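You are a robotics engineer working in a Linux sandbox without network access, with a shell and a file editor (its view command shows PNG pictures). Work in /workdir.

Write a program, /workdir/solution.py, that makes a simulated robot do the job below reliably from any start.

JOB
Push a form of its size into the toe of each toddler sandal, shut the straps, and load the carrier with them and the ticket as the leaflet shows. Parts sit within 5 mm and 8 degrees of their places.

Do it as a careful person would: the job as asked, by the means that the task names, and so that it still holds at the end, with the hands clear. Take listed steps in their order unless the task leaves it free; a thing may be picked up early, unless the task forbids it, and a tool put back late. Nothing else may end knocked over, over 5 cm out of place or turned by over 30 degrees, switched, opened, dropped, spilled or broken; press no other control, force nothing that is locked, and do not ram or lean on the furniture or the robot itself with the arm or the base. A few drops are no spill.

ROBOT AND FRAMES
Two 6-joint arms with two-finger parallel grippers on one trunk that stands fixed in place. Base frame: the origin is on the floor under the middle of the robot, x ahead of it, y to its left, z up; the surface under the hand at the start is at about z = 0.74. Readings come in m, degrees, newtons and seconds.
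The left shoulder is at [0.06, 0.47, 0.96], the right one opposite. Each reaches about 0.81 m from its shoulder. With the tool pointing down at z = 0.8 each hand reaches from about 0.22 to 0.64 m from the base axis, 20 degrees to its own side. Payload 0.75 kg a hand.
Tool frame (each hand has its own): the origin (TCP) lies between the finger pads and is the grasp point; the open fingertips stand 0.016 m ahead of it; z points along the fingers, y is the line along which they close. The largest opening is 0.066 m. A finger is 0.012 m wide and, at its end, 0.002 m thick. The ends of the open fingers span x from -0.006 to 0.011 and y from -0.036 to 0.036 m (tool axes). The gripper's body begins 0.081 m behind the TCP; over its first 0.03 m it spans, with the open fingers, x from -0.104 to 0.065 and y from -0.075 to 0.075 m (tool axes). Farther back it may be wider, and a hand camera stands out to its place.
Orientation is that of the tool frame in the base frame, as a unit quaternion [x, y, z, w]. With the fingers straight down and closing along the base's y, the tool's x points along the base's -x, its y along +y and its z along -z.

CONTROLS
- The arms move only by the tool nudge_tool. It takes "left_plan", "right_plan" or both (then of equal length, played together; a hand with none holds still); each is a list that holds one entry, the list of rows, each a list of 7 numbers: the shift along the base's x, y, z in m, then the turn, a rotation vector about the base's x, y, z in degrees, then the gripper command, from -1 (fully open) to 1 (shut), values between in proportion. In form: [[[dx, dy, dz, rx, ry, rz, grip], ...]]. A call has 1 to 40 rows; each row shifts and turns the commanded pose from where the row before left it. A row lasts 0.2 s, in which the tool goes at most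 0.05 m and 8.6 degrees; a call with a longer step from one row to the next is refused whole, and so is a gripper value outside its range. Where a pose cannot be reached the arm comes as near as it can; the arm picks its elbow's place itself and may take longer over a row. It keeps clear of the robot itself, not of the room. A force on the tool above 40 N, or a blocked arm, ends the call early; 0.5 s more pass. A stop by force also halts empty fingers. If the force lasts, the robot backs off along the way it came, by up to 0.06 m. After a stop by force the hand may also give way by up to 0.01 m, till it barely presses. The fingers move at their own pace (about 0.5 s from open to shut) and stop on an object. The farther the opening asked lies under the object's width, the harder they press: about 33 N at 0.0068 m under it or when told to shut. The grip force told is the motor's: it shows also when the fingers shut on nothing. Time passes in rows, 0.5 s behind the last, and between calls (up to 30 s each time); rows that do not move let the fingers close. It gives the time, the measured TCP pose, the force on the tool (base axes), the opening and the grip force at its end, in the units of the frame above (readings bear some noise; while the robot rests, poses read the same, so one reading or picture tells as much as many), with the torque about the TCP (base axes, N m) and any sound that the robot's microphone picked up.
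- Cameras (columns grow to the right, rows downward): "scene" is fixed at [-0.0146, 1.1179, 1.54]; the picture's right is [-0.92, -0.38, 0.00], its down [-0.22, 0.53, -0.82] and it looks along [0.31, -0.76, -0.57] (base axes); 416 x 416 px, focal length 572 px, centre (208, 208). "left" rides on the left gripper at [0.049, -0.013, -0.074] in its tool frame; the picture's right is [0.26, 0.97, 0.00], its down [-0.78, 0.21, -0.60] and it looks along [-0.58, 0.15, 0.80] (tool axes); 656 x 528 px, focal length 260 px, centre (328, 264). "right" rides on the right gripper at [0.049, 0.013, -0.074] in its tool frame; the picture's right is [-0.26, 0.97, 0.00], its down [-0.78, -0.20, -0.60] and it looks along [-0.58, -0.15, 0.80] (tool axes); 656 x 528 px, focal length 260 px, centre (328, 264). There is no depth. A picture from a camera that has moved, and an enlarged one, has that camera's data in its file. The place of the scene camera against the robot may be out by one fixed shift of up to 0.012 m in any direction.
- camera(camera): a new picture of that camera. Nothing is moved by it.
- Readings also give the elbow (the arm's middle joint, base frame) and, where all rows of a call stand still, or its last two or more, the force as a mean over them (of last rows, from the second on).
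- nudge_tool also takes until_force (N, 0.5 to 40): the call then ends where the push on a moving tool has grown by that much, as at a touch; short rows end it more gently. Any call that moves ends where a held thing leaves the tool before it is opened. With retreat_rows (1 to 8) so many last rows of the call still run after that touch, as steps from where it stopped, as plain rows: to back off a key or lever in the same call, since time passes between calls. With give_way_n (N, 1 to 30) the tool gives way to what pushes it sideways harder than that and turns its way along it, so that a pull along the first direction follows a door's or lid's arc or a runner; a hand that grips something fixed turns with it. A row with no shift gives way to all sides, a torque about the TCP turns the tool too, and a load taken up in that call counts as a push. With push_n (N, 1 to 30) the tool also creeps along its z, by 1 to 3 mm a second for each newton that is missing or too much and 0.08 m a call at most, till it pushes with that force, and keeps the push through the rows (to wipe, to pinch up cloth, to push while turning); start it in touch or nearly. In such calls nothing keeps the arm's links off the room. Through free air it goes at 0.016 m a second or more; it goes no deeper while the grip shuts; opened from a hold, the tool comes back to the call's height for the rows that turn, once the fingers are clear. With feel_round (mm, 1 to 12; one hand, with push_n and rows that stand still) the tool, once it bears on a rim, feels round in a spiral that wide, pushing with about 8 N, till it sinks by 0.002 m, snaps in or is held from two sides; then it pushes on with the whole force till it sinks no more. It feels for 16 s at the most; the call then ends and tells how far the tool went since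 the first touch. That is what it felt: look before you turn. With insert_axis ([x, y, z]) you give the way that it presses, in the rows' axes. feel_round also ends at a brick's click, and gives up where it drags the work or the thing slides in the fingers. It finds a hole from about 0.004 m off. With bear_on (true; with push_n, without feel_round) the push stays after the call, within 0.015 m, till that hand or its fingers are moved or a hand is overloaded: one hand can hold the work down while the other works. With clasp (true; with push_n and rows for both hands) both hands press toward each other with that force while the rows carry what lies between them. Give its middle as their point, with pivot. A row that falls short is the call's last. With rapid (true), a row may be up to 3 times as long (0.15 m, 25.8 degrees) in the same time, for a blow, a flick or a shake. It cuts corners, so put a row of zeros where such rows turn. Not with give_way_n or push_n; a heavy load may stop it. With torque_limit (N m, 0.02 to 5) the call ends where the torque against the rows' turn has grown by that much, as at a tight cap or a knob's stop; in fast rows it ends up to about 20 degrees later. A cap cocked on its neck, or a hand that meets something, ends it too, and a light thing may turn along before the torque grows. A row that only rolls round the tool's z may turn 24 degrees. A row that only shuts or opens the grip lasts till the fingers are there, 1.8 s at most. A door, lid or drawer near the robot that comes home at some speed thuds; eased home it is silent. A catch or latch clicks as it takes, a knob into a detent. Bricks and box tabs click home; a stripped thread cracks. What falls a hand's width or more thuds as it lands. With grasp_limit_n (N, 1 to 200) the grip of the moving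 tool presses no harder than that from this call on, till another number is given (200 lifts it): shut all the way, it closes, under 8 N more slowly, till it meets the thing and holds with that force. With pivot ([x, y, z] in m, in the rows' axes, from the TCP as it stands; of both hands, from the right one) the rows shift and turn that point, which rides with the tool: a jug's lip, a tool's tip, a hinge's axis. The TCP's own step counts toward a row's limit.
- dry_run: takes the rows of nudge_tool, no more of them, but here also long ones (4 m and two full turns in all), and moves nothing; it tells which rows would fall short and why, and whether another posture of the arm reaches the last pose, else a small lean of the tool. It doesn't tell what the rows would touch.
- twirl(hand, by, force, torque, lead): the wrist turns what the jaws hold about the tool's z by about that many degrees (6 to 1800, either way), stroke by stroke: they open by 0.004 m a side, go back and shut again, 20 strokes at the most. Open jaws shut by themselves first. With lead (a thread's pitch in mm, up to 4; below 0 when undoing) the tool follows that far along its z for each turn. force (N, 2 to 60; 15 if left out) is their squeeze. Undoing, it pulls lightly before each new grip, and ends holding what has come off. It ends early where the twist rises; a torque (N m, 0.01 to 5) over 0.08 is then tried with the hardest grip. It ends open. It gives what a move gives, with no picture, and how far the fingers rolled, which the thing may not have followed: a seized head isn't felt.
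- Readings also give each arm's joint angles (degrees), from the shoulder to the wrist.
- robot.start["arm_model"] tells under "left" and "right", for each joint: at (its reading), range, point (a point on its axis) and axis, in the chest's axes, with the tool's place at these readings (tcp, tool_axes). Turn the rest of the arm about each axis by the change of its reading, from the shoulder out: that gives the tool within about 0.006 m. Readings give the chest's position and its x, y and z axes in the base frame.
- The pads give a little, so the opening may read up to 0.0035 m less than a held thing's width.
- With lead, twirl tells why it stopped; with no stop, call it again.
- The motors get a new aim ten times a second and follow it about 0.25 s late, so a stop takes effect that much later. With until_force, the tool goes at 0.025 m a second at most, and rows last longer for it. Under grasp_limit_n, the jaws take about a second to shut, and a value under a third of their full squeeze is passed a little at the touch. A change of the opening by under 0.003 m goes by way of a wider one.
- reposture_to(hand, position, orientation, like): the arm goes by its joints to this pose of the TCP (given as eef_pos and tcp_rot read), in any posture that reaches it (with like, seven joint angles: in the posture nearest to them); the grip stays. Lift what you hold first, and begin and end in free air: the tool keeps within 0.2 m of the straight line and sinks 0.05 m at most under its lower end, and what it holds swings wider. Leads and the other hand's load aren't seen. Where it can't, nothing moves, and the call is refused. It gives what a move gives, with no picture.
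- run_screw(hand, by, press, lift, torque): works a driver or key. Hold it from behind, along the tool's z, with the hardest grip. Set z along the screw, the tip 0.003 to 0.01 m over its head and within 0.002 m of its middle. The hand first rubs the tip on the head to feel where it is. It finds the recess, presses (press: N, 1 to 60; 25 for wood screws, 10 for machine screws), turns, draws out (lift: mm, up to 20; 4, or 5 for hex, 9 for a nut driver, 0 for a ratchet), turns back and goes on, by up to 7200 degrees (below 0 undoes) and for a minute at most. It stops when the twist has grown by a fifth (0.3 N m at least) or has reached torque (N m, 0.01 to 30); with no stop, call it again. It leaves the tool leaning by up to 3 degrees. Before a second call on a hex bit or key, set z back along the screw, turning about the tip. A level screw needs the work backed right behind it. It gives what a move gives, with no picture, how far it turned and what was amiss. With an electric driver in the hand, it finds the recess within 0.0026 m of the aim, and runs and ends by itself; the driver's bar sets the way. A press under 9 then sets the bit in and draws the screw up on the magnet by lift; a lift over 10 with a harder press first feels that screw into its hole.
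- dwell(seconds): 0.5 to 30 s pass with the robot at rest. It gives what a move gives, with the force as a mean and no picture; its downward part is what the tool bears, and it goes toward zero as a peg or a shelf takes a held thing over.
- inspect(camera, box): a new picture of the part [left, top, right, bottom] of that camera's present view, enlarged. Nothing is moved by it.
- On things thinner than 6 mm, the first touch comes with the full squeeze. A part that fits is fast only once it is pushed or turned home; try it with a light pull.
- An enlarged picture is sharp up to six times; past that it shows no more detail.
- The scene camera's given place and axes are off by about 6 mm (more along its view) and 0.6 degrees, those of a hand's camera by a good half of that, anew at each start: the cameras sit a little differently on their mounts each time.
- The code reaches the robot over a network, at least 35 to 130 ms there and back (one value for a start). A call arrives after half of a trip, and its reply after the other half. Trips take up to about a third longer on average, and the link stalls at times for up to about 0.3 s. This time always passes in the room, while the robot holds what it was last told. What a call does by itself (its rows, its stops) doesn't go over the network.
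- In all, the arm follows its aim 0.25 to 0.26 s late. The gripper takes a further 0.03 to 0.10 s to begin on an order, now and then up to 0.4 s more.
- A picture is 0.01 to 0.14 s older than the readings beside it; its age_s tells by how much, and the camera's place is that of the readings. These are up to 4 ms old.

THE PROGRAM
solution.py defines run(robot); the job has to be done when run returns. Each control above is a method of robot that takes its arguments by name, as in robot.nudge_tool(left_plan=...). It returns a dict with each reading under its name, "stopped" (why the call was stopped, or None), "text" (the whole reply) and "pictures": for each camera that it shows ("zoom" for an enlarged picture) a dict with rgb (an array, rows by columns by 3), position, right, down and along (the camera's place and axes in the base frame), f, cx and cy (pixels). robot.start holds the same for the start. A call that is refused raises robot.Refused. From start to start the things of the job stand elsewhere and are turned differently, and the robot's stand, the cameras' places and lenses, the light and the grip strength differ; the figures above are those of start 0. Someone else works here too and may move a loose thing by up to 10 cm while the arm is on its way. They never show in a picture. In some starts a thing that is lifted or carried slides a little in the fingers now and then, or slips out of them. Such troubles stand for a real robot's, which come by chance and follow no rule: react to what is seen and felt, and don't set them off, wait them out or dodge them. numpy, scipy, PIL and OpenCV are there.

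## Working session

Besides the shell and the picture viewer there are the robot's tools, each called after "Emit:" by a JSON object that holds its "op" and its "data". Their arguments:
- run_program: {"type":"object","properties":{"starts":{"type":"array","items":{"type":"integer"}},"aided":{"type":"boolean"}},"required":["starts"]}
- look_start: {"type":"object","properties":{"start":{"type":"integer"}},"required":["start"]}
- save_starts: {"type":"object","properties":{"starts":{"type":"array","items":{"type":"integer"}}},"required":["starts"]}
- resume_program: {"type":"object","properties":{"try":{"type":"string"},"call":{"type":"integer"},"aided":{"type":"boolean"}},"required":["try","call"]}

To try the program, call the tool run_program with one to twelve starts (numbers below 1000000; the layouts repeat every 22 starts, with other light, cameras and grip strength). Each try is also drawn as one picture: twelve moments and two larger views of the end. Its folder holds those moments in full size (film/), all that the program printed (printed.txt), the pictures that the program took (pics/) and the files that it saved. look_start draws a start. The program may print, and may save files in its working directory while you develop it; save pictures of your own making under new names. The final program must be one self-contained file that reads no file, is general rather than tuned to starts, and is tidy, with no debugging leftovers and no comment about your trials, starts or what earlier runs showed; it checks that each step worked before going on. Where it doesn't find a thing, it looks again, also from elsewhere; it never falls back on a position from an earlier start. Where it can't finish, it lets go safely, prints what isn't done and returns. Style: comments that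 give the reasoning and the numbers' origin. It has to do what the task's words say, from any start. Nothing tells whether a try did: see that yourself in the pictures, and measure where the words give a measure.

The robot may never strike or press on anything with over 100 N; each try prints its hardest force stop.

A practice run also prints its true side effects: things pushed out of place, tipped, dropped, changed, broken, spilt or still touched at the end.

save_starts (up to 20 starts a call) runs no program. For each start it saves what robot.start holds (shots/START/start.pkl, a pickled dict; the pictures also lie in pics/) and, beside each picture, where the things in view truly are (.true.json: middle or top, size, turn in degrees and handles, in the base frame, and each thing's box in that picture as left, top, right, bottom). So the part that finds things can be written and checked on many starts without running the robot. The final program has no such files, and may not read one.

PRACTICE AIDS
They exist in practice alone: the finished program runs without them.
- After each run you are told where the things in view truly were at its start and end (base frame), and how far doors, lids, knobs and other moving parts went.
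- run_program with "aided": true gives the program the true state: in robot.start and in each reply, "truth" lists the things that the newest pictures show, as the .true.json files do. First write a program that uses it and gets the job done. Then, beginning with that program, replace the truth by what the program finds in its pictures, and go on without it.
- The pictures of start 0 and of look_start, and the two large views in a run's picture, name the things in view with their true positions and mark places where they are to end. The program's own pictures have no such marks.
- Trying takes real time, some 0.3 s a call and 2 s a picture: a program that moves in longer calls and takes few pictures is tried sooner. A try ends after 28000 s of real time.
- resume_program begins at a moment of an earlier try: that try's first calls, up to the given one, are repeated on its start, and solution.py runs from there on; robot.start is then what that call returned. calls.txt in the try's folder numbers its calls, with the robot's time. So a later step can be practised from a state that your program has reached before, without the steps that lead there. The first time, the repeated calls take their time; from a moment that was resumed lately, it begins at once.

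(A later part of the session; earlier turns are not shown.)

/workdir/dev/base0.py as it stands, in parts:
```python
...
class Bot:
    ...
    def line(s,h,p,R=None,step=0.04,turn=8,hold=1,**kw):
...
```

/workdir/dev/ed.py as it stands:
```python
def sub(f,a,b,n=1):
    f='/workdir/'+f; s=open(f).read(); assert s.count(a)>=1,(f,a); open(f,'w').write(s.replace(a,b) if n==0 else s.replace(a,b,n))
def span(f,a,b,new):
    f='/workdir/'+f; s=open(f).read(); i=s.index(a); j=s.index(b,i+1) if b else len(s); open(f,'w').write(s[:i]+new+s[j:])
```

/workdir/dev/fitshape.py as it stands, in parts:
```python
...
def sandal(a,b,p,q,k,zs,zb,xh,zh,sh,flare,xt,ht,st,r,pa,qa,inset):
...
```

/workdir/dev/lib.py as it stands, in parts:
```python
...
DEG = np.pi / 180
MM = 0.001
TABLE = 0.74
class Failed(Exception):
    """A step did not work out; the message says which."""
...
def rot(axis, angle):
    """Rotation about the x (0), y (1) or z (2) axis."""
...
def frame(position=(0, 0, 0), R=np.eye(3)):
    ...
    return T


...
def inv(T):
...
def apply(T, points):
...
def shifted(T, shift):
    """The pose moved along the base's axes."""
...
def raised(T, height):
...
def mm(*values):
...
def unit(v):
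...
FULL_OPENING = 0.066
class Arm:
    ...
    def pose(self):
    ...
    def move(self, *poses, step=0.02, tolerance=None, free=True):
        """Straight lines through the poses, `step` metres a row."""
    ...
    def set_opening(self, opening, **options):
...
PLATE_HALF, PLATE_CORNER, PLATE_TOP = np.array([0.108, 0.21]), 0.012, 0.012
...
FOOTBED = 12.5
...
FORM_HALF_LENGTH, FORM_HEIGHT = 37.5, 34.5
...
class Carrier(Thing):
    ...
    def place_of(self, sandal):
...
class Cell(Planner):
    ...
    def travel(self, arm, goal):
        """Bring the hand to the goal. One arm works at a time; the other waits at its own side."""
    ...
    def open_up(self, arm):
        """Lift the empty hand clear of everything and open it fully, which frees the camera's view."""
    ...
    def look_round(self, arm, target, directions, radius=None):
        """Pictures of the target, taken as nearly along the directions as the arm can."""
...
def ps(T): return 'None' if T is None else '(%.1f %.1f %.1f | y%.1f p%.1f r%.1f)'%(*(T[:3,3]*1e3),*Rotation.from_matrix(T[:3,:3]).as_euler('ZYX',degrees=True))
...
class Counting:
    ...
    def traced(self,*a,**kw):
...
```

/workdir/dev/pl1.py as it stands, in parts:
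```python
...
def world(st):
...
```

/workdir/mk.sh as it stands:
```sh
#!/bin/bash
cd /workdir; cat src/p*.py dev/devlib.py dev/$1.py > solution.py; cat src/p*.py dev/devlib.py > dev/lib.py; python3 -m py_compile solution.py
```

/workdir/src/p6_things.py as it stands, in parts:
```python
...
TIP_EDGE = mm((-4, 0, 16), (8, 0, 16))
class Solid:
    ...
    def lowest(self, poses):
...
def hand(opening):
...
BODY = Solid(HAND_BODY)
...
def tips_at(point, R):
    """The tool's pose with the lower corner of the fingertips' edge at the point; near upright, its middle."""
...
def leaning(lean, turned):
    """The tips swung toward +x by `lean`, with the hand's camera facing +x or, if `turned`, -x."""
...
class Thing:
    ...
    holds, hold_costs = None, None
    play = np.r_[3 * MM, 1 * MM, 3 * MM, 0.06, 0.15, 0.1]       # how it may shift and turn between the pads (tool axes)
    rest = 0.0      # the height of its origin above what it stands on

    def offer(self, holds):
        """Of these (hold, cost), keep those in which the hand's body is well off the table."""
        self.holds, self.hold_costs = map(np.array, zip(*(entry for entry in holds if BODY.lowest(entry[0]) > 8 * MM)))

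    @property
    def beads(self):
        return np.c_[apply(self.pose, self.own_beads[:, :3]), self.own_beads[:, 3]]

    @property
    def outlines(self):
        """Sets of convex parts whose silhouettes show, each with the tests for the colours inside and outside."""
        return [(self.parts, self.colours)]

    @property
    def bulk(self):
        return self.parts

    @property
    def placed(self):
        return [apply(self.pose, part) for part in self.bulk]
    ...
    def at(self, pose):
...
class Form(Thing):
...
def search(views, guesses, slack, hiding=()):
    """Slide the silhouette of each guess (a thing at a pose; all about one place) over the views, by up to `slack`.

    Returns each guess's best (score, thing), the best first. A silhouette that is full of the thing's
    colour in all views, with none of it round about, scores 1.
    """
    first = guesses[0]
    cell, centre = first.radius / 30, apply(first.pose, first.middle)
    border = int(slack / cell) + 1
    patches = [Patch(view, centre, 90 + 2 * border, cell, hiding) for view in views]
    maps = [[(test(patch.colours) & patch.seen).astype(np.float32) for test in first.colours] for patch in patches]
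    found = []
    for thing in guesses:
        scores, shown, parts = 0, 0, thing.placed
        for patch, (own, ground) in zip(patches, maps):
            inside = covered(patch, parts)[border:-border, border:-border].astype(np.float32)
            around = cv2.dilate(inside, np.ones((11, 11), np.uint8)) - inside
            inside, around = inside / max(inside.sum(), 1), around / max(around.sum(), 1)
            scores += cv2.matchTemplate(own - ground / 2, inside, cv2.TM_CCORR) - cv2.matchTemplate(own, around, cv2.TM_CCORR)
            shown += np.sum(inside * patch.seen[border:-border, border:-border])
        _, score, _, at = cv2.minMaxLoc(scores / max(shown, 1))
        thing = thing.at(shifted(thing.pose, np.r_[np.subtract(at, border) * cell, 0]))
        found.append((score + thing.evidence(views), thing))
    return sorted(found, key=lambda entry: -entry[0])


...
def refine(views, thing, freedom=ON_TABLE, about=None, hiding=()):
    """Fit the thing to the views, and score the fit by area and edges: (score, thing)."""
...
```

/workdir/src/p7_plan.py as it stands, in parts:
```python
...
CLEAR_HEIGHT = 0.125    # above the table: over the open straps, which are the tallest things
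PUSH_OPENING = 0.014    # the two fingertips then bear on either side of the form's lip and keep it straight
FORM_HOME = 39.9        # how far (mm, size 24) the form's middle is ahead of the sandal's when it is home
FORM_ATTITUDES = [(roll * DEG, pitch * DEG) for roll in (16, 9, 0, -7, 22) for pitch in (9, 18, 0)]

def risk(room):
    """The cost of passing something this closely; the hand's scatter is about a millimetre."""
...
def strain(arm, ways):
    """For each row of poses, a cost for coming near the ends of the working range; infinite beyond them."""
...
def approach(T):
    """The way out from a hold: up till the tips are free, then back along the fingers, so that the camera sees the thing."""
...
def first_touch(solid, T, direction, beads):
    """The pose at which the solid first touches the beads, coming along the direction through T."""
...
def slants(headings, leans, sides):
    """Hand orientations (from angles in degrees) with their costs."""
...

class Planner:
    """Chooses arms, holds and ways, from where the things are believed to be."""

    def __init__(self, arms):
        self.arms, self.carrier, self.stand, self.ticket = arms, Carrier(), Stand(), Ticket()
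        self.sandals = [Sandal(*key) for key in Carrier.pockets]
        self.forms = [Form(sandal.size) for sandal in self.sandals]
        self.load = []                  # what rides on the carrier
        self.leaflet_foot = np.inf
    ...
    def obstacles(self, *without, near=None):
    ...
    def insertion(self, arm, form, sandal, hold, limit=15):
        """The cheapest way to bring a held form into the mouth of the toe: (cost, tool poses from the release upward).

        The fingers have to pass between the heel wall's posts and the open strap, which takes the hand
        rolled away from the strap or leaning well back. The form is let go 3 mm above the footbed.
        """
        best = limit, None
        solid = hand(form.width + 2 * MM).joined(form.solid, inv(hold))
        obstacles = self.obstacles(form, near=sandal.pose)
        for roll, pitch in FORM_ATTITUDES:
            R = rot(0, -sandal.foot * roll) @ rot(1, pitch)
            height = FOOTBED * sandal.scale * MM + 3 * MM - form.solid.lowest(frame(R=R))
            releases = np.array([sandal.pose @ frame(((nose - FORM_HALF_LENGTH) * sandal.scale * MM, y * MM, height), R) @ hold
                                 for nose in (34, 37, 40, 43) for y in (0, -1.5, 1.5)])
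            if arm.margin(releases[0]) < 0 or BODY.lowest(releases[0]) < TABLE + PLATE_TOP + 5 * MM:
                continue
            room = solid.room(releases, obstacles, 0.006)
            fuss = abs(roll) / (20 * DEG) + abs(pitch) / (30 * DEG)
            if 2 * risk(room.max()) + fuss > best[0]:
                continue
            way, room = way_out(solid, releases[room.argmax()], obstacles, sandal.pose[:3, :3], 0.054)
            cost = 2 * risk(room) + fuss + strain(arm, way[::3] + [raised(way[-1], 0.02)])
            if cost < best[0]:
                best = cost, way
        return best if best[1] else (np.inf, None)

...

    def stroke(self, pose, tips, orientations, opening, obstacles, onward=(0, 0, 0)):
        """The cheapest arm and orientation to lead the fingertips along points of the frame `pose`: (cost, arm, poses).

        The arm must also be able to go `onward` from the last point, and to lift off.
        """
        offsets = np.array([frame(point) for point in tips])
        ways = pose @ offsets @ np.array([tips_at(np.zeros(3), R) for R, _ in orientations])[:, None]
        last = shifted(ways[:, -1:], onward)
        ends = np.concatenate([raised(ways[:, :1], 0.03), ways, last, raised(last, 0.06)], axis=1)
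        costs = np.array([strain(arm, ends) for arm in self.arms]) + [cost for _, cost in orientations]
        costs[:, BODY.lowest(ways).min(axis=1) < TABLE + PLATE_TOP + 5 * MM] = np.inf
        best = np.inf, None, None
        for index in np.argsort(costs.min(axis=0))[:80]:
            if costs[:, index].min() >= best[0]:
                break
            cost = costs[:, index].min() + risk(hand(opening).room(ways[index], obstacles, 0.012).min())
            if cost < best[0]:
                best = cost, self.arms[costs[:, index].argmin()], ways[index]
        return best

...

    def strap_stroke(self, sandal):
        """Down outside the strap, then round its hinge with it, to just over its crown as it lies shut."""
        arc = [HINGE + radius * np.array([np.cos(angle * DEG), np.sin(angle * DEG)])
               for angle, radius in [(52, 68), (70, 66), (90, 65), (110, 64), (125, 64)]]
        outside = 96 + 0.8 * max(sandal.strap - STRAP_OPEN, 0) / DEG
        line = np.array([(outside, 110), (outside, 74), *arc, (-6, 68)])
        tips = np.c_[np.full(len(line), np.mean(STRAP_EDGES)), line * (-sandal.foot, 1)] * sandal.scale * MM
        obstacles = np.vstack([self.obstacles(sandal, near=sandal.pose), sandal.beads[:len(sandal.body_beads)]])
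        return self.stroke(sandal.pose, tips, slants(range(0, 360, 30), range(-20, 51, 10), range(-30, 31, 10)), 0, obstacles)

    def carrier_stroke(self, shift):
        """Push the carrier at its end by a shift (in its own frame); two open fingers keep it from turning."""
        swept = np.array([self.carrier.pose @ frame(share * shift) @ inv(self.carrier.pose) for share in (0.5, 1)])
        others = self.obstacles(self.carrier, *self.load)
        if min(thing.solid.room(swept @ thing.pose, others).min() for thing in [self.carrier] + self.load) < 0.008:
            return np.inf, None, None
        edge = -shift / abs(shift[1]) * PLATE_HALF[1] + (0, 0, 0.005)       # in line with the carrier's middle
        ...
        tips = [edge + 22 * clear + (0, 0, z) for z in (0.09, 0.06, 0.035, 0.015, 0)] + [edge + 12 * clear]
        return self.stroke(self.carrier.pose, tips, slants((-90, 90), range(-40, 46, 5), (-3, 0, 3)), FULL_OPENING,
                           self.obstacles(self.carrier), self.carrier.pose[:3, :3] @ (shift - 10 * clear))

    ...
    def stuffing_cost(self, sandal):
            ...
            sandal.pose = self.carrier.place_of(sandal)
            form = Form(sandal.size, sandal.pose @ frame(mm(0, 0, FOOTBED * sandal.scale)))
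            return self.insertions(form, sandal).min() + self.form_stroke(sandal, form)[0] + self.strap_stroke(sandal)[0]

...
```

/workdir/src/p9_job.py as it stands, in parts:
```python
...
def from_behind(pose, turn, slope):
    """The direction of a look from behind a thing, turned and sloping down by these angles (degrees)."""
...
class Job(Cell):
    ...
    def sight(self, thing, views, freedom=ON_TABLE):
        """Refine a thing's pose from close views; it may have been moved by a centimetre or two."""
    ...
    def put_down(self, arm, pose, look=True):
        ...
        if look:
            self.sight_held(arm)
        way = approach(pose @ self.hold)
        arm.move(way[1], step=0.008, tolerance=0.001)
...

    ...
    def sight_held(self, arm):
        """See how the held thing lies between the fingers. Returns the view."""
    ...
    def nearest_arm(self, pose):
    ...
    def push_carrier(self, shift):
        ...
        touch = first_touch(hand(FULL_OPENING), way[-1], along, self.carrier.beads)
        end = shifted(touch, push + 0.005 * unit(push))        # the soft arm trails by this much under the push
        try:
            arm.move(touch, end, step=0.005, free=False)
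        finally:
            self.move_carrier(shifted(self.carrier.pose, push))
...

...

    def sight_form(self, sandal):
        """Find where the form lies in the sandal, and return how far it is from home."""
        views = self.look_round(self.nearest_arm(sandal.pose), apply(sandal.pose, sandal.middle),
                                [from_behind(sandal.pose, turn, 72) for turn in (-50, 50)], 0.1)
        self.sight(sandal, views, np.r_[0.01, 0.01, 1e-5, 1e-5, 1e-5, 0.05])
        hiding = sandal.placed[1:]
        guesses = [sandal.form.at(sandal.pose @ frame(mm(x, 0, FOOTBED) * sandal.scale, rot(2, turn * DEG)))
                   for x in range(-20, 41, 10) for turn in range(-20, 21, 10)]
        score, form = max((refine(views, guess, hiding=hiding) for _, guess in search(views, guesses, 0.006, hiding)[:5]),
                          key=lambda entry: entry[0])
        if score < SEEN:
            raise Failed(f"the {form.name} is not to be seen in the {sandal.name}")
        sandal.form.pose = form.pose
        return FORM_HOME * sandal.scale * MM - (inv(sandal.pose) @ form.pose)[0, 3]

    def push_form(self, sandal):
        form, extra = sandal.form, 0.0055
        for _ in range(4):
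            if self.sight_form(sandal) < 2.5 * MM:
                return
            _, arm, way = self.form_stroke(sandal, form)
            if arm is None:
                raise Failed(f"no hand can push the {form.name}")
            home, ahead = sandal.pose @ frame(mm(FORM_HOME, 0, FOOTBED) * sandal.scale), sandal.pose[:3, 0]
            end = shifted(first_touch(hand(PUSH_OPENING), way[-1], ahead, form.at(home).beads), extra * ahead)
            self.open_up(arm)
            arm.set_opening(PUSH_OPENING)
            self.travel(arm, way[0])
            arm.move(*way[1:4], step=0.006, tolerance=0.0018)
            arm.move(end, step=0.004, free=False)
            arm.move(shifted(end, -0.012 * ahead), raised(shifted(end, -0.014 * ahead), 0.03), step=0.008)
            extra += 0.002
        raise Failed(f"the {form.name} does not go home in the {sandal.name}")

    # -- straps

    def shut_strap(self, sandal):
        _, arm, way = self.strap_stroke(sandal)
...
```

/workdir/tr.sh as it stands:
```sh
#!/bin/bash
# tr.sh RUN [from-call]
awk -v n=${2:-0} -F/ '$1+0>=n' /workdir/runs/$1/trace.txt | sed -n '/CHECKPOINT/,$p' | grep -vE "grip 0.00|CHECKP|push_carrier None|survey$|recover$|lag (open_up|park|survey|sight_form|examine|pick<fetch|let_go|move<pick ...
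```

```bash
cd /workdir; cat > tmp/p.py <<'EOF'
import sys; sys.path.insert(0,'dev')
from ed import *
f='src/p7_plan.py'
sub(f,'''PUSH_OPENING = 0.014    # the two fingertips then bear on either side of the form's lip and keep it straight
''','''# The fingers go down behind a form nearly shut. Wider apart (size 24), they cradle its rounded rear and centre it.
ENTRY_OPENING, CRADLE_OPENING = 0.012, 0.024
''')
span(f,'    def stroke(self','    def strap_stroke','''    def stroke(self, ways, costs, openings, obstacles, onward=(0, 0, 0)):
        """The cheapest of the ways (rows of tool poses, with an opening for each): (cost, arm, poses).

        The arm must also be able to go `onward` from the last pose, and to lift off.
        """
        last = shifted(ways[:, -1:], onward)
        ends = np.concatenate([raised(ways[:, :1], 0.03), ways, last, raised(last, 0.06)], axis=1)
        costs = np.array([strain(arm, ends) for arm in self.arms]) + costs
        costs[:, BODY.lowest(ways).min(axis=1) < TABLE + PLATE_TOP + 5 * MM] = np.inf
        openings, best = np.broadcast_to(openings, ways.shape[1]), (np.inf, None, None)
        for index in np.argsort(costs.min(axis=0))[:80]:
            if costs[:, index].min() >= best[0]:
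                break
            room = min(hand(opening).room(ways[index, openings == opening], obstacles, 0.012).min() for opening in set(openings))
            if (cost := costs[:, index].min() + risk(room)) < best[0]:
                best = cost, self.arms[costs[:, index].argmin()], ways[index]
        return best

    def form_stroke(self, sandal, form):
        """Down between the heel wall and the form (3 poses), a first nudge (2), and on to where the form is home.

        There is only room to go down with the fingers leaning over the form. But so they would bear down on its
        lip and swing it round, so they lean the other way while they nudge it.
        """
        x, y, _ = apply(inv(sandal.pose) @ form.pose, mm(-FORM_HALF_LENGTH, 0, 0) * sandal.scale) / sandal.scale / MM
        x = min(x, -12)
        tips = mm((x - 3, y, 72), (x - 4, y, 53), (x - 8, y, 42), (x - 1, y, 39), (x + 6, y, 35),
                  *np.linspace((x + 12, y / 2, 35), (6, 0, 35), 4)) * sandal.scale
        ways, costs = [], []
        for turned, entry, lean, side in itertools.product((0, 1), range(-35, 16, 10), range(-15, 36, 10), range(-15, 16, 5)):
            # The finger is a wedge: its two edges slope by 21 and 11 degrees. Leans are taken from its middle line.
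            leans = np.r_[[entry] * 3, np.array([0.6, 0.25]) * (entry - lean) + lean, [lean] * 4] + (-5 if turned else 5)
            turns = [rot(0, side * DEG) @ leaning(angle * DEG, turned) for angle in leans]
            ways.append([sandal.pose @ frame(tip - R @ TIP_EDGE[turned], R) for tip, R in zip(tips, turns)])
            costs.append(max(15 - lean, 0) / 10 + abs(lean - entry) / 80 + abs(side) / 10)
        openings = [ENTRY_OPENING] * 5 + [CRADLE_OPENING * sandal.scale] * 4
        costs += risk(hand(ENTRY_OPENING).room(np.array(ways)[:, 2], form.beads, 0.012))
        return self.stroke(np.array(ways), costs, openings, self.obstacles(form, near=sandal.pose))

''')
sub(f,'''        return self.stroke(sandal.pose, tips, slants(range(0, 360, 30), range(-20, 51, 10), range(-30, 31, 10)), 0, obstacles)''',
'''        return self.stroke(*traced(sandal.pose, tips, slants(range(0, 360, 30), range(-20, 51, 10), range(-30, 31, 10))), 0, obstacles)''')
sub(f,'''self.stroke(self.carrier.pose, tips, slants((-90, 90), range(-40, 46, 5), (-3, 0, 3)), FULL_OPENING,''','''self.stroke(*traced(self.carrier.pose, tips, slants((-90, 90), range(-40, 46, 5), (-3, 0, 3))), FULL_OPENING,''')
sub(f,'''class Planner:''','''def traced(pose, points, orientations):
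    """For each of the (orientation, cost), the poses that lead the fingertips along points of the frame `pose`, and the costs."""
    hands = np.array([tips_at(np.zeros(3), R) for R, _ in orientations])
    return pose @ np.array([frame(point) for point in points]) @ hands[:, None], [cost for _, cost in orientations]


class Planner:''')
sub(f,'traced(','tip_ways(',0)
sub(f,'''            R = rot(0, -sandal.foot * roll) @ rot(1, pitch)''','''            R = rot(1, pitch) @ rot(0, -sandal.foot * roll)''')
sub(f,'''form = Form(sandal.size, sandal.pose @ frame(mm(0, 0, FOOTBED * sandal.scale)))''','''form = Form(sandal.size, sandal.pose @ frame(mm(-8, 0, FOOTBED * sandal.scale)))''')
sub('src/p6_things.py','scores / max(shown, 1)','scores / max(shown, 0.4)')
f='src/p9_job.py'
span(f,'        end = shifted(touch, push + 0.005','        finally:','''        end = shifted(touch, push)
        try:
            arm.move(touch, end, step=0.005, free=False)
            lag = (end[:3, 3] - arm.pose[:3, 3]) @ unit(push)       # the soft arm trails by about 1 mm for each newton
            arm.move(shifted(end, np.clip(lag, 0, 0.012) * unit(push)), step=0.005, free=False)
''')
span(f,'    def sight_form','    # -- straps','''    def sight_form(self, sandal):
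        """Find where the form lies in the sandal, and return its pose as seen from its home."""
        views = self.look_round(self.nearest_arm(sandal.pose), apply(sandal.pose, sandal.middle),
                                [from_behind(sandal.pose, turn, 72) for turn in (-50, 50)], 0.1)
        self.sight(sandal, views, np.r_[0.01, 0.01, 1e-5, 1e-5, 1e-5, 0.05])
        hiding = sandal.placed[1:]
        guesses = [sandal.form.at(sandal.pose @ frame(mm(x, 0, FOOTBED) * sandal.scale, rot(2, turn * DEG)))
                   for x in range(-20, 41, 10) for turn in range(-20, 21, 10)]
        score, form = max((refine(views, guess, hiding=hiding) for _, guess in search(views, guesses, 0.006, hiding)[:5]),
                          key=lambda entry: entry[0])
        if score < 0.55:
            raise Failed(f"the {form.name} is not to be seen in the {sandal.name}")
        sandal.form.pose = form.pose
        return inv(sandal.form_home) @ form.pose

    def push_form(self, sandal):
        form, extra, opening = sandal.form, 0.004, CRADLE_OPENING * sandal.scale
        for _ in range(4):
            if self.sight_form(sandal)[0, 3] > -1.5 * MM:
                return
            _, arm, way = self.form_stroke(sandal, form)
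            if arm is None:
                raise Failed(f"no hand can push the {form.name}")
            ahead = sandal.pose[:3, 0]
            end = shifted(first_touch(hand(opening), way[-1], ahead, form.at(sandal.form_home).beads), extra * ahead)
            self.open_up(arm)
            arm.set_opening(ENTRY_OPENING)
            self.travel(arm, way[0])
            arm.move(way[1], step=0.006, tolerance=0.0013)
            arm.move(*way[2:5], step=0.003, free=False)
            arm.set_opening(opening)
            arm.move(*way[5:-1], end, step=0.004, free=False)
            arm.move(shifted(end, -0.012 * ahead), raised(shifted(end, -0.016 * ahead), 0.035), step=0.008)
            extra += 0.002
        raise Failed(f"the {form.name} does not go home in the {sandal.name}")

''')
sub('src/p7_plan.py','''FORM_HOME = 39.9        # how far (mm, size 24) the form's middle is ahead of the sandal's when it is home
''','')
sub('src/p6_things.py','''    @property
    def outlines(self):
        """The yellow''','''    @property
    def form_home(self):
        """The pose of a form whose nose has met the end of the toe, measured in close-ups."""
        return self.pose @ frame(mm(40, 0, FOOTBED) * self.scale)

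    @property
    def outlines(self):
        """The yellow''')
EOF
python3 tmp/p.py; ./mk.sh e12; cat dev/pl1.py
```

```text
import sys; sys.path.insert(0,'/workdir/dev'); sys.path.insert(0,'/workdir')
from lib import *
import json,glob,time
class Rb: pass
def mkarm(name,st=8):
    r=Rb(); r.start=pickle.load(open(f'/workdir/shots/{st%22}/start.pkl','rb')); return Arm(r,name)
def layout(st):
    th={}
    for f in glob.glob(f'/workdir/shots/{st}/pics/*.true.json'):
        for t in json.load(open(f))['things']: th[(t['name'],tuple(t['centre']))]=t
    out={}
    for (n,_),t in sorted(th.items()):
        if 'yaw' not in t: continue
        T=flat(t['centre'][0],t['centre'][1],(t['yaw']+90)*DEG)
        if 'toddler sandal' in n and 'strap' not in n: T=T@frame(pos(7*(1 if 'pink' in n else .895),0,0))
        out.setdefault(n,[]).append(T)
    return out
def world(st):
    Y=layout(st); P=Planner([mkarm('left',st),mkarm('right',st)]); P.carrier.pose=Y['sandal carrier'][0]
    for s in P.sandals: s.pose=Y[f"{'pink' if s.size==24 else 'yellow'} {'left' if s.foot>0 else 'right'} toddler sandal"][0]
    for f,T in zip(P.forms,Y['large toe form']+Y['small toe form']): f.pose=T
    P.stand.pose=Y['lot ticket'][0]; P.ticket.pose=raised(P.stand.pose,.0075)
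    P.leaflet_foot=P.carrier.beads[:,0].max()+.015
    P.floor=np.vstack([t.beads[:,:2] for t in [P.carrier]+P.sandals+P.forms if t.pose is not None])
    return P
def carry(P,th,goals):
    out=''
    for _ in range(3):
        c,arm,hold,stop=P.transfer(th,goals); out+=' %s%.1f'%(arm.name[0],c)
        if stop is None: return out
        out+='>(%.2f %.2f%s)'%(stop[0,3],stop[1,3],'c'*int(stop[2,3]>.745)); th.pose=stop
    return out+'!!'
def shift(P,f,easy):
    d=P.best_shift(f,easy)
    if d is None: return np.zeros(3)
    P.move_carrier(P.carrier.pose@frame(d)); return d
if __name__=='__main__':
  for st in map(int,sys.argv[1:]):
    P=world(st); tot=0; t=time.time()
    for s in P.sandals:
        c0=P.seating_cost(s); d=shift(P,lambda:P.seating_cost(s)+min(P.stuffing_cost(s),15),6) if c0>3 else np.zeros(3); tot+=d; line='%2d %s %4.1f'%(st,s.name[7:],c0)
        if d.any(): line+=' SHIFT%s->%.1f'%((d[:2]*1e3).round(),P.seating_cost(s))
        line+=carry(P,s,P.accesses(s,P.carrier.place_of(s))); s.pose=P.carrier.place_of(s); P.load.append(s)
        c0=P.stuffing_cost(s); d=shift(P,lambda:P.stuffing_cost(s),6.5); tot+=d
        if d.any(): line+=' | %.1f SHIFT%s'%(c0,(d[:2]*1e3).round())
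        F=[f for f in P.forms if f.size==s.size and f not in P.load and f.pose is not None] or [Form(s.size,flat(.33,0,0))]; G=P.insertions(F[0],s)
        f=min(F,key=lambda f:P.transfer(f,G)[0]); line+=' | ins%.1f'%G.min()+carry(P,f,G)
        f.pose=s.pose@frame(mm(0,0,FOOTBED*s.scale)); P.load.append(f); line+=' push%.1f'%P.form_stroke(s,f)[0]
        f.pose=s.pose@frame(mm(FORM_HOME,0,FOOTBED)*s.scale); line+=' strap%.1f'%P.strap_stroke(s)[0]; s.strap=0
        print(line,flush=True)
    c0=P.ticket_plan()[0]; d=shift(P,lambda:P.ticket_plan()[0],4); tot+=d
    print('%2d ticket %.1f shift %s -> %.1f; total %s back %.1f  %.0fs'%(st,c0,(d[:2]*1e3).round(),P.ticket_plan()[0],(tot[:2]*1e3).round(),P.carrier_stroke(-tot)[0] if abs(tot[1])>.001 else 0,time.time()-t),flush=True)
```

```bash
cd /workdir/dev; export OMP_NUM_THREADS=1; sed -i 's/f.pose=s.pose@frame(mm(0,0,FOOTBED\*s.scale))/f.pose=s.pose@frame(mm(-9,0,FOOTBED*s.scale))/; s/f.pose=s.pose@frame(mm(FORM_HOME,0,FOOTBED)\*s.scale)/f.pose=s.form_home/' pl1.py; (python3 pl1.py 8 3 1 > ../tmp/a.txt & python3 pl1.py 10 5 20 > ../tmp/b.txt; wait); cat ../tmp/a.txt ../tmp/b.txt
```

```text
 8 24 L  0.1 r4.4>(0.47 -0.08c) l0.3 | ins2.8 l3.2 push4.0 strap0.0
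 8 24 R  0.1 l0.4 | ins4.0 r7.6>(0.34 -0.07) l4.4 push4.1 strap0.2
 8 21 L  0.2 r0.4 | 19.5 SHIFT[  0. -75.] | ins3.4 r3.6 push13.2 strap0.0
 8 21 R  0.2 l4.3>(0.32 -0.10) r0.4 | ins3.2 r5.8 push13.3 strap0.0
 8 ticket 1.4 shift [0. 0.] -> 1.4; total [  0. -75.] back 0.0  101s
 3 24 L  1.4 r2.8 | ins3.0 r3.5 push4.0 strap0.2
 3 24 R  3.0 l5.7 | 7868.4 SHIFT[12. 50.] | ins4.1 l7.6>(0.32 0.13) r4.4 push5.6 strap0.1
 3 21 L  inf SHIFT[   0. -100.]->1.5 r7.2>(0.32 0.13) l2.5 | ins5.9 l6.3 push6.9 strap0.0
 3 21 R  0.4 l0.7 | ins3.7 r7.9>(0.34 -0.05) l4.4 push5.1 strap0.0
 3 ticket 4.6 shift [ 0. 75.] -> 1.7; total [12. 25.] back 0.0  108s
 1 24 L  0.1 r4.3>(0.52 0.00c) l0.3 | ins2.8 l3.0 push4.1 strap0.3
 1 24 R  0.2 l0.3 | inf SHIFT[ 0. 50.] | ins4.1 r7.7>(0.37 -0.07) l4.5 push4.1 strap0.2
 1 21 L  inf SHIFT[  0. -50.]->0.5 r0.9 | 112.8 SHIFT[ -25. -100.] | ins3.4 l7.0>(0.34 0.05) r3.7 push13.3 strap0.0
 1 21 R  0.2 l4.5>(0.37 0.10) r0.4 | ins3.2 r4.8 push11.6 strap0.0
 1 ticket 0.5 shift [0. 0.] -> 0.5; total [ -25. -100.] back 0.0  74s
10 24 L  0.1 r3.8>(0.44 -0.05c) l0.3 | ins2.8 l3.0 push4.1 strap0.0
10 24 R  0.1 l0.4 | ins2.8 l3.0 push4.1 strap0.0
10 21 L  0.2 r4.0>(0.44 -0.05c) l0.4 | ins3.2 l3.5 push13.2 strap0.4
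10 21 R  0.2 l4.7>(0.34 0.50) l0.9 | ins3.2 r3.5 push13.4 strap0.5
10 ticket 3.9 shift [0. 0.] -> 3.9; total [0. 0.] back 0.0  114s
 5 24 L  0.1 r4.2>(0.52 -0.05c) l0.4 | ins2.8 l3.0 push4.1 strap0.4
 5 24 R  0.2 l4.0>(0.62 0.35) l0.3 | inf SHIFT[ 0. 50.] | ins4.0 r7.6>(0.37 -0.07) l4.4 push4.2 strap0.3
 5 21 L  0.6 r5.2>(0.39 -0.08) l1.0 | 146.2 SHIFT[   0. -100.] | ins10.4 r10.8 push16.4 strap0.2
 5 21 R  0.2 l4.5>(0.37 -0.08) r0.4 | ins3.2 l6.8>(0.37 0.05) r3.5 push13.2 strap0.2
 5 ticket 0.5 shift [0. 0.] -> 0.5; total [  0. -50.] back 5.8  42s
20 24 L  0.5 r0.9 | ins2.9 r3.5 push3.1 strap0.0
20 24 R  1.4 l2.7 | 10.2 SHIFT[   0. -100.] | ins2.8 l3.1 push3.3 strap0.2
20 21 L  0.3 r5.3>(0.29 0.03) l0.7 | ins3.5 l3.8 push6.1 strap0.0
20 21 R  0.2 l0.7 | ins3.7 r7.7>(0.29 -0.07) l4.4 push5.9 strap0.0
20 ticket inf shift [  0. 100.] -> 2.4; total [0. 0.] back 0.0  122s
```

```bash
cd /workdir/dev; export OMP_NUM_THREADS=1; cat > ../tmp/q.py <<'EOF'
import sys; sys.path.insert(0,'/workdir/dev')
from pl1 import *
P=world(10)
for s in P.sandals[0],P.sandals[3]:
    s.pose=P.carrier.place_of(s); f=Form(s.size,s.pose@frame(mm(-9,0,FOOTBED*s.scale)))
    t=time.time(); c,arm,way=P.form_stroke(s,f); print(s.name,c,time.time()-t)
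    for k,T in enumerate(way):
        H=hand(ENTRY_OPENING if k<5 else CRADLE_OPENING*s.scale); B=s.beads; r=np.array([H.room(T,B[i:i+1]) for i in range(len(B))]); i=r.argmin()
        print(ps(inv(s.pose)@T),'room %.1f'%(r[i]*1e3),(apply(inv(s.pose),B[i,:3])*1e3).round(),'form %.1f'%(1e3*H.room(T,f.beads)))
EOF
python3 ../tmp/q.py
```

```text
sandal 24 L 4.070784436889144 0.15433526039123535
(-53.5 0.0 88.0 | y180.0 p0.0 r180.0) room 14.7 [-76.   2.  54.] form 25.0
(-54.5 0.0 69.0 | y180.0 p0.0 r180.0) room 6.6 [-71.  17.  49.] form 6.0
(-58.5 0.0 58.0 | y180.0 p0.0 r180.0) room 1.7 [-73.  13.  50.] form 5.9
(-53.7 0.0 54.3 | y180.0 p8.0 r180.0) room 3.7 [-69.  20.  47.] form 0.2
(-48.5 0.0 49.4 | y180.0 p15.0 r180.0) room 4.0 [-66.  23.  46.] form -1.5
(-43.7 0.0 48.7 | y180.0 p20.0 r180.0) room 2.0 [-59.  27.  45.] form -1.7
(-30.2 0.0 48.7 | y180.0 p20.0 r180.0) room 4.9 [-47.  30.  46.] form 4.1
(-16.7 0.0 48.7 | y180.0 p20.0 r180.0) room 2.5 [ -1. -42.  97.] form -0.1
(-3.2 0.0 48.7 | y180.0 p20.0 r180.0) room 1.5 [ -1. -42.  97.] form 0.3
sandal 21 R 13.449357405137285 0.15713930130004883
(-50.3 -1.5 81.5 | y0.9 p10.0 r-174.9) room 16.6 [-68.  -2.  49.] form 21.5
(-51.2 -1.5 64.5 | y0.9 p10.0 r-174.9) room 5.0 [-65. -12.  45.] form 5.2
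(-54.8 -1.5 54.7 | y0.9 p10.0 r-174.9) room -0.3 [-65. -12.  45.] form 5.3
(-50.9 -1.4 51.1 | y0.2 p2.0 r-175.0) room 2.1 [-64. -15.  44.] form 0.0
(-46.6 -1.3 46.5 | y-0.4 p-5.0 r-175.0) room 2.7 [-62. -18.  42.] form -2.1
(-42.5 -1.3 45.6 | y-0.9 p-10.0 r-174.9) room 1.2 [-56. -22.  41.] form -1.2
(-30.1 -1.3 45.6 | y-0.9 p-10.0 r-174.9) room 2.8 [-46. -26.  41.] form 3.1
(-17.7 -1.3 45.6 | y-0.9 p-10.0 r-174.9) room 4.7 [-1. 38. 87.] form -0.4
(-5.3 -1.3 45.6 | y-0.9 p-10.0 r-174.9) room 4.4 [-1. 38. 87.] form -0.1
```

```bash
cd /workdir; cat > tmp/p.py <<'EOF'
import sys; sys.path.insert(0,'dev')
from ed import *
f='src/p7_plan.py'
sub(f,'ENTRY_OPENING, CRADLE_OPENING = 0.012, 0.024','ENTRY_OPENING, CRADLE_OPENING = 0.004, 0.024')
sub(f,'''        tips = mm((x - 3, y, 72), (x - 4, y, 53), (x - 8, y, 42), (x - 1, y, 39), (x + 6, y, 35),
                  *np.linspace((x + 12, y / 2, 35), (6, 0, 35), 4)) * sandal.scale''','''        tips = mm((x - 3, y, 72), (x - 4, y, 53), (x - 6.5, y, 42), (x, y, 39), (x + 9, y, 35),
                  *np.linspace((x + 17, y / 2, 35), (6, 0, 35), 4)) * sandal.scale''')
sub(f,'''        costs += risk(hand(ENTRY_OPENING).room(np.array(ways)[:, 2], form.beads, 0.012))
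        return self.stroke(np.array(ways), costs, openings, self.obstacles(form, near=sandal.pose))''','''        costs += risk(hand(ENTRY_OPENING).room(np.array(ways)[:, 2], form.beads, 0.012))
        # A brush against the heel wall or the strap only moves them within their play.
        return self.stroke(np.array(ways), costs, openings, self.obstacles(form, near=sandal.pose) - mm(0, 0, 0, 2))''')
EOF
python3 tmp/p.py; ./mk.sh e12; cd dev; export OMP_NUM_THREADS=1; python3 ../tmp/q.py
```

```text
sandal 24 L 1.3895439446691755 0.14859557151794434
(-57.5 0.0 88.0 | y-0.0 p0.0 r180.0) room 16.2 [-75.   6.  54.] form 25.0
(-58.5 0.0 69.0 | y-0.0 p0.0 r180.0) room 7.6 [-73.  13.  50.] form 6.0
(-61.0 0.0 58.0 | y-0.0 p0.0 r180.0) room 2.0 [-74.  10.  52.] form 5.5
(-55.6 0.0 54.4 | y-0.0 p-4.0 r180.0) room 4.4 [-71.  17.  49.] form -0.5
(-47.5 0.0 49.8 | y-0.0 p-7.5 r180.0) room 7.7 [-69.  20.  47.] form -2.4
(-40.2 0.0 49.4 | y-0.0 p-10.0 r180.0) room 4.3 [-55.  28.  45.] form -1.6
(-28.3 0.0 49.4 | y-0.0 p-10.0 r180.0) room 6.1 [-47.  30.  46.] form 2.6
(-16.5 0.0 49.4 | y-0.0 p-10.0 r180.0) room 1.6 [ -1. -42.  97.] form -0.0
(-4.7 0.0 49.4 | y-0.0 p-10.0 r180.0) room 1.5 [ -1. -42.  97.] form 0.2
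sandal 21 R 2.5187433841387312 0.16963434219360352
(-50.3 -1.5 81.5 | y0.9 p10.0 r-174.9) room 16.6 [-68.  -2.  49.] form 21.5
(-51.2 -1.5 64.5 | y0.9 p10.0 r-174.9) room 6.0 [-66.  -9.  47.] form 5.2
(-53.5 -1.5 54.7 | y0.9 p10.0 r-174.9) room 1.9 [-65. -12.  45.] form 3.9
(-50.0 -1.4 51.1 | y0.2 p2.0 r-175.0) room 3.2 [-64. -15.  44.] form -1.0
(-43.9 -1.3 46.5 | y-0.4 p-5.0 r-175.0) room 5.0 [-62. -18.  42.] form -2.4
(-38.0 -1.3 45.6 | y-0.9 p-10.0 r-174.9) room 2.2 [-53. -24.  41.] form -1.3
(-27.1 -1.3 45.6 | y-0.9 p-10.0 r-174.9) room 3.5 [-43. -27.  41.] form 2.0
(-16.2 -1.3 45.6 | y-0.9 p-10.0 r-174.9) room 4.6 [-1. 38. 87.] form -0.4
(-5.3 -1.3 45.6 | y-0.9 p-10.0 r-174.9) room 4.4 [-1. 38. 87.] form -0.1
```

```bash
cd /workdir; cat > tmp/p.py <<'EOF'
import sys; sys.path.insert(0,'dev')
from ed import *
f='src/p7_plan.py'
sub(f,'''        # A brush against the heel wall or the strap only moves them within their play.
        return self.stroke(np.array(ways), costs, openings, self.obstacles(form, near=sandal.pose) - mm(0, 0, 0, 2))''','''        obstacles = np.vstack([sandal.beads, self.obstacles(form, sandal, near=sandal.pose)])
        obstacles[:len(sandal.body_beads), 3] -= 2 * MM     # a brush against the heel wall only shifts the sandal in its pocket
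        return self.stroke(np.array(ways), costs, openings, obstacles)''')
sub('src/p9_job.py','''            self.sight_held(arm)
        way = approach(pose @ self.hold)''','''            self.sight_held(arm)
        way = approach(pose @ self.hold)''')
EOF
python3 tmp/p.py; ./mk.sh e12
```

```text
(no output)
```

Emit:
{"op": "run_program", "data": {"starts": [8,10], "aided": true}}

```text
start 8: the program ran to its end; ended at 1427 s after 479 calls; force stops 0; side effects: none; picture: runs/032_start8/film.png
truly, at the start (base frame, m): sandal carrier middle [0.529, 0.026, 0.754], turned -88.0 degrees; pink left toddler sandal middle [0.36, -0.358, 0.77], turned -102.0 degrees; large toe form middle [0.312, 0.182, 0.757], turned -159.0 degrees; pink right toddler sandal middle [0.604, 0.385, 0.77], turned 19.0 degrees; large toe form middle [0.344, -0.052, 0.757], turned 15.0 degrees; yellow left toddler sandal middle [0.529, -0.352, 0.767], turned 17.0 degrees; small toe form middle [0.311, 0.048, 0.756], turned 176.0 degrees; yellow right toddler sandal middle [0.408, 0.395, 0.767], turned -174.0 degrees; small toe form middle [0.359, -0.205, 0.756], turned 21.0 degrees; lot ticket middle [0.689, -0.251, 0.785], turned -125.0 degrees; pink left toddler sandal strap middle [0.362, -0.424, 0.797], turned to 95.1 degrees (shut 0.0, open 125.0); yellow left toddler sandal strap middle [0.58, -0.322, 0.791], turned to 95.0 degrees (shut 0.0, open 125.0); yellow right toddler sandal strap middle [0.465, 0.387, 0.79], turned to 95.1 degrees (shut 0.0, open 125.0)
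truly, at the end (base frame, m): sandal carrier middle [0.534, -0.062, 0.754], turned -88.0 degrees; pink left toddler sandal middle [0.511, 0.096, 0.778], turned -87.0 degrees; large toe form middle [0.558, 0.097, 0.779], turned -87.0 degrees; pink right toddler sandal middle [0.515, -0.018, 0.778], turned -88.0 degrees; large toe form middle [0.561, -0.014, 0.779], turned -86.0 degrees; yellow left toddler sandal middle [0.512, -0.119, 0.775], turned -89.0 degrees; small toe form middle [0.557, -0.22, 0.775], turned -88.0 degrees; yellow right toddler sandal middle [0.515, -0.222, 0.775], turned -89.0 degrees; small toe form middle [0.554, -0.121, 0.775], turned -86.0 degrees; lot ticket middle [0.715, -0.281, 0.754], turned -125.0 degrees; pink right toddler sandal strap middle [0.53, -0.019, 0.795], turned to -0.0 degrees (shut 0.0, open 125.0); yellow left toddler sandal strap middle [0.525, -0.116, 0.79], turned to -0.0 degrees (shut 0.0, open 125.0); pink left toddler sandal strap middle [0.526, 0.099, 0.795], turned to -0.0 degrees (shut 0.0, open 125.0); yellow right toddler sandal strap middle [0.529, -0.223, 0.79], turned to -0.0 degrees (shut 0.0, open 125.0)
truly, parts that move: pink left toddler sandal strap turns from 0 (shut) to 125 (open) degrees: 95.1 at the start, -0 to 97.6 on the way, -0 at the end; yellow left toddler sandal strap turns from 0 (shut) to 125 (open) degrees: 95 at the start, -0 to 96.3 on the way, -0 at the end; yellow right toddler sandal strap turns from 0 (shut) to 125 (open) degrees: 95.1 at the start, -0 to 96.4 on the way, -0 at the end; pink right toddler sandal strap turns from 0 (shut) to 125 (open) degrees: 95.1 at the start, -0 to 95.8 on the way, -0 at the end
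the carrier is not where it was; looking again
the ticket is not to be seen; looking again
FAILED Failed('giving up')
calls 479 pics 98 cpu 60

start 10: the program ran to its end; ended at 1517 s after 523 calls; force stops 0; side effects: none; picture: runs/032_start10/film.png
truly, at the start (base frame, m): sandal carrier middle [0.511, 0.13, 0.754], turned -90.0 degrees; pink left toddler sandal middle [0.38, -0.233, 0.77], turned -31.0 degrees; large toe form middle [0.345, 0.327, 0.757], turned 169.0 degrees; pink right toddler sandal middle [0.538, 0.462, 0.77], turned 79.0 degrees; large toe form middle [0.308, 0.059, 0.757], turned 0.0 degrees; yellow left toddler sandal middle [0.526, -0.249, 0.767], turned 6.0 degrees; small toe form middle [0.326, 0.166, 0.756], turned -53.0 degrees; yellow right toddler sandal middle [0.324, 0.512, 0.767], turned -121.0 degrees; small toe form middle [0.289, -0.05, 0.756], turned 23.0 degrees; lot ticket middle [0.649, -0.228, 0.785], turned -109.0 degrees; pink right toddler sandal strap middle [0.511, 0.403, 0.796], turned to 95.1 degrees (shut 0.0, open 125.0); yellow right toddler sandal strap middle [0.365, 0.554, 0.79], turned to 95.1 degrees (shut 0.0, open 125.0); pink left toddler sandal strap middle [0.442, -0.252, 0.797], turned to 95.1 degrees (shut 0.0, open 125.0); yellow left toddler sandal strap middle [0.581, -0.229, 0.791], turned to 95.1 degrees (shut 0.0, open 125.0)
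truly, at the end (base frame, m): sandal carrier middle [0.512, 0.13, 0.754], turned -90.0 degrees; pink left toddler sandal middle [0.495, 0.289, 0.778], turned -92.0 degrees; pink right toddler sandal middle [0.495, 0.176, 0.778], turned -90.0 degrees; large toe form middle [0.542, 0.177, 0.779], turned -87.0 degrees; yellow left toddler sandal middle [0.487, 0.072, 0.775], turned -90.0 degrees; small toe form middle [0.529, 0.071, 0.775], turned -91.0 degrees; yellow right toddler sandal middle [0.487, -0.03, 0.775], turned -89.0 degrees; small toe form middle [0.527, -0.028, 0.775], turned -105.0 degrees; lot ticket middle [0.699, -0.277, 0.741], turned 180.0 degrees; yellow right toddler sandal strap middle [0.5, -0.031, 0.79], turned to -0.0 degrees (shut 0.0, open 125.0); yellow left toddler sandal strap middle [0.5, 0.074, 0.79], turned to -0.0 degrees (shut 0.0, open 125.0); pink left toddler sandal strap middle [0.51, 0.291, 0.795], turned to -0.0 degrees (shut 0.0, open 125.0); pink right toddler sandal strap middle [0.51, 0.174, 0.795], turned to -0.0 degrees (shut 0.0, open 125.0)
truly, parts that move: pink right toddler sandal strap turns from 0 (shut) to 125 (open) degrees: 95.1 at the start, -0 to 96.3 on the way, -0 at the end; yellow right toddler sandal strap turns from 0 (shut) to 125 (open) degrees: 95.1 at the start, -0 to 95.9 on the way, -0 at the end; pink left toddler sandal strap turns from 0 (shut) to 125 (open) degrees: 95.1 at the start, -0 to 96.6 on the way, -0 at the end; yellow left toddler sandal strap turns from 0 (shut) to 125 (open) degrees: 95.1 at the start, -0 to 96.5 on the way, -0 at the end
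the form 21 is not where it was; looking again
the carrier is not where it was; looking again
the ticket is not to be seen; looking again
FAILED Failed('giving up')
calls 523 pics 110 cpu 47
```

```bash
cd /workdir; for r in 032_start8 032_start10; do echo == $r; ./tr.sh $r | grep -E "form \(|off|STOP|SOUND" | cut -c1-120; ./tr.sh $r | sed -n '/load_ticket/,$p' | head -22; done
```

```text
== 032_start8
 99/ 23 off (-1.0 0.5 2.2 y0.2 p0 r1.2)
 123/ 28 form (-8.4 -5.0 12.5 y3.3 p0.0 r0.0) score 1.41 1.41 1.41 1.41 1.41 true (-8.2 -5.0 1.0) y3 tilt 0
 137/ 30 form (40.9 -0.4 12.5 y0.4 p0.0 r0.0) score 0.61 0.61 0.60 0.59 0.46 true (40.0 -0.6 1.0) y0 tilt 0
 146/ 30 SOUND heard: click
 168/ 34 off (0.8 -1.6 2.0 y0.2 p-0.3 r0.4)
 213/ 41 form (0.1 2.1 12.5 y0.8 p0.0 r0) score 1.34 1.34 1.34 1.34 1.34 true (0.1 1.8 1.0) y0 tilt 0
 226/ 43 form (41.3 -1.5 12.5 y0.2 p0.0 r0) score 0.63 0.54 0.52 0.70 0.54 true (40.0 -0.6 1.0) y2 tilt 0
 230/ 43 SOUND heard: click
 253/ 47 off (0.9 -0.1 1.4 y0.5 p-0.4 r0.2)
 292/ 53 form (-7.7 -2.4 11.2 y-0.2 p0.0 r0.0) score 1.61 1.61 1.60 1.61 1.60 true (-8.4 -2.9 0) y0 tilt 0
 306/ 55 form (36.5 -1.9 11.2 y1.1) score 0.71 0.69 0.73 0.71 0.70 true (35.7 -0.7 0) y2 tilt 0
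 310/ 55 SOUND heard: click
 354/ 61 off (-1.3 -1.5 1.2 y-0.4 p-0.4 r0.2)
 379/ 66 form (-8.7 1.4 11.2 y-1.8 p0.0 r0) score 1.39 1.39 1.39 1.39 1.39 true (-9.2 1.1 0) y-2 tilt 0
 392/ 68 form (36.3 -1.0 11.2 y3.5 p0.0 r0) score 0.87 0.91 0.80 0.51 0.78 true (35.7 -1.7 0) y3 tilt 0
 396/ 68 SOUND heard: click
 397/ 68 load_ticket
 403/ 70 sight load_ticket ticket stand d (-0.4 1.1 0 y0.0.0) score 0.98 0.98
 403/ 70 sight load_ticket ticket d (-0.2 -0.3 -1.0 y-0.2 p0.1 r0.4) score 1.40 1.40
 403/ 70 pick right ticket (0 0 62.0 y5.0 p40.0 r180.0)
 405/ 71 sight pick ticket d (0.3 0 0 y0.4 p0.0 r0) score 1.63 1.63
 409/ 71 grip 0.0533
 410/ 71 grip 0.0533
 410/ 71 grip 0.0533
 411/ 72 fit sight_held<load_ticket ticket d (-0.6 1.6 0.2 y-0.8 p0.3 r0.3) share 1.00 len 0.24
 412/ 72 grip 0.0533
 413/ 73 fit sight_held<load_ticket ticket d (-0.1 0.1 -0.1 y0.4 p-0.1 r-0.3) share 0.99 len 0.24
 413/ 73 fit track_carrier<load_ticket carrier d (0 0 0 y0.0 p0.0 r0.0) share 0.00 len 0.00
 413/ 73 fit track_carrier<load_ticket carrier d (0 0 0 y0 p0.0 r0.0) share 0.00 len 0.00
 413/ 73 grip 0.0533
 413/ 73 put_down right (686.9 -250.8 746.5 y144.3 p0.1 r0.4)
 415/ 73 lag put_down<recover [ 1.5 -0.7 3.3] [ 0.1 -0.7 0.1] op 0.0533
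 416/ 73 lag move<put_down [ 1.6 -0.6 3.4] [-0.1 -0.5 -0.1] op 0.0533
 433/ 79 fit track_carrier<survey carrier d (-8.4 -5.7 0 y-10.9.0) share 0.06 len 2.42
 449/ 85 load_ticket
 479/ 97 Traceback (most recent call last):
 File "solution.py", line 2138, in run
 j.persist(*step,tries=2)
== 032_start10
 111/ 29 off (0.1 -1.6 2.0 y0.2 p0.3 r0.8)
 135/ 34 form (-6.5 -2.0 12.5 y6.2) score 1.33 1.36 1.35 1.33 1.34 true (-6.0 -2.0 1.0) y6 tilt 0
 149/ 36 form (40.4 -1.6 12.5 y4.8 p0.0 r0) score 0.93 0.92 0.80 0.79 0.89 true (39.0 -0.4 1.0) y6 tilt 0
 154/ 36 SOUND heard: click
 178/ 40 off (-0.2 0.5 1.8 y0.3 p0.1 r-0.3)
 204/ 45 form (-11.2 4.1 12.5 y5.0) score 1.30 1.30 1.30 1.30 1.30 true (-11.0 4.0 1.0) y4 tilt 0
 218/ 47 form (41.7 0.4 12.5 y3.1 p0.0 r0.0) score 0.71 0.67 0.70 0.64 0.72 true (40.0 0 1.0) y4 tilt 0
 222/ 47 SOUND heard: click
 268/ 53 off (0 -0.7 1.8 y0.6 p-0.3 r-0.1)
 312/ 65 form (-6.8 -2.7 11.2 y3.1 p0.0 r0.0) score 1.52 1.52 1.52 1.50 1.52 true (-7.3 -2.0 0) y2 tilt 0
 329/ 67 form (36.7 0.1 11.2 y0 p0.0 r0) score 0.88 0.86 0.91 0.55 0.21 true (35.7 0 0) y-1 tilt 0
 334/ 67 SOUND heard: click
 379/ 73 off (0.7 -1.0 1.9 y0.9 p-0.2 r-0.4)
 415/ 78 form (-8.4 2.6 11.2 y-6.3 p0.0 r0) score 1.43 1.42 1.41 1.41 1.41 true (-9.2 2.1 0) y-7 tilt 0
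 429/ 80 form (35.0 -1.4 11.2 y-18.6 p0.0 r0.0) score 0.78 0.80 0.74 0.36 0.77 true (33.7 0.3 0) y-16 tilt 0
 436/ 80 SOUND heard: click
 460/ 85 STOP stopped in row 2 (right hand): the held thing left the tool; the commanded pose is now the measured one
 437/ 80 load_ticket
 444/ 82 sight load_ticket ticket stand d (-0.6 -1.2 0 y-0.6) score 1.10 1.09
 444/ 82 sight load_ticket ticket d (-0.1 0.2 -0.7 y0.0 p0.1 r-0.1) score 1.38 1.38
 444/ 82 pick right ticket (0 0 62.0 y25.0 p45.0 r180.0)
 446/ 83 sight pick ticket d (1.1 0.5 0 y-1.6 p0.0 r0.0) score 1.39 1.39
 448/ 83 lag pick<load_ticket [-2.1 -1.6 -3. ] [-0.3 0.2 0. ] op 0.0657
 453/ 83 grip 0.0475
 454/ 83 grip 0.0474
 454/ 83 grip 0.0474
 455/ 84 fit sight_held<load_ticket ticket d (-0.9 -0.2 1.0 y-0.3 p-0.3 r-0.1) share 1.00 len 0.26
 456/ 84 grip 0.0474
 457/ 85 fit sight_held<load_ticket ticket d (-0.1 0 -0.1 y0.1 p-0.3 r0) share 0.99 len 0.26
 457/ 85 fit track_carrier<load_ticket carrier d (0 0 0 y0.0 p0.0 r0.0) share 0.00 len 0.00
 457/ 85 fit track_carrier<load_ticket carrier d (-3.5 0 0 y-0.9 p0.0 r0.0) share 0.15 len 0.13
 457/ 85 grip 0.0474
 457/ 85 put_down right (645.7 -231.1 746.8 y158.7 p0.1 r-0.1)
 459/ 85 lag put_down<recover [0.7 0.9 3.6] [ 0.4 -0.2 -0. ] op 0.0473
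 460/ 85 STOP stopped in row 2 (right hand): the held thing left the tool; the commanded pose is now the measured one
 477/ 91 fit track_carrier<survey carrier d (0.1 -15.4 0 y0.0) share 0.92 len 2.47
 493/ 97 load_ticket
 523/109 Traceback (most recent call last):
 File "solution.py", line 2138, in run
```

```bash
cd /workdir/dev; export OMP_NUM_THREADS=1; python3 sh.py 032_start8 3 0.66 69-74; cp ../tmp/m.png ../tmp/m1.png; python3 sh.py 032_start10 3 0.66 77-80 84 85
```

```text
032_start8 6 of 98
032_start10 6 of 110
```

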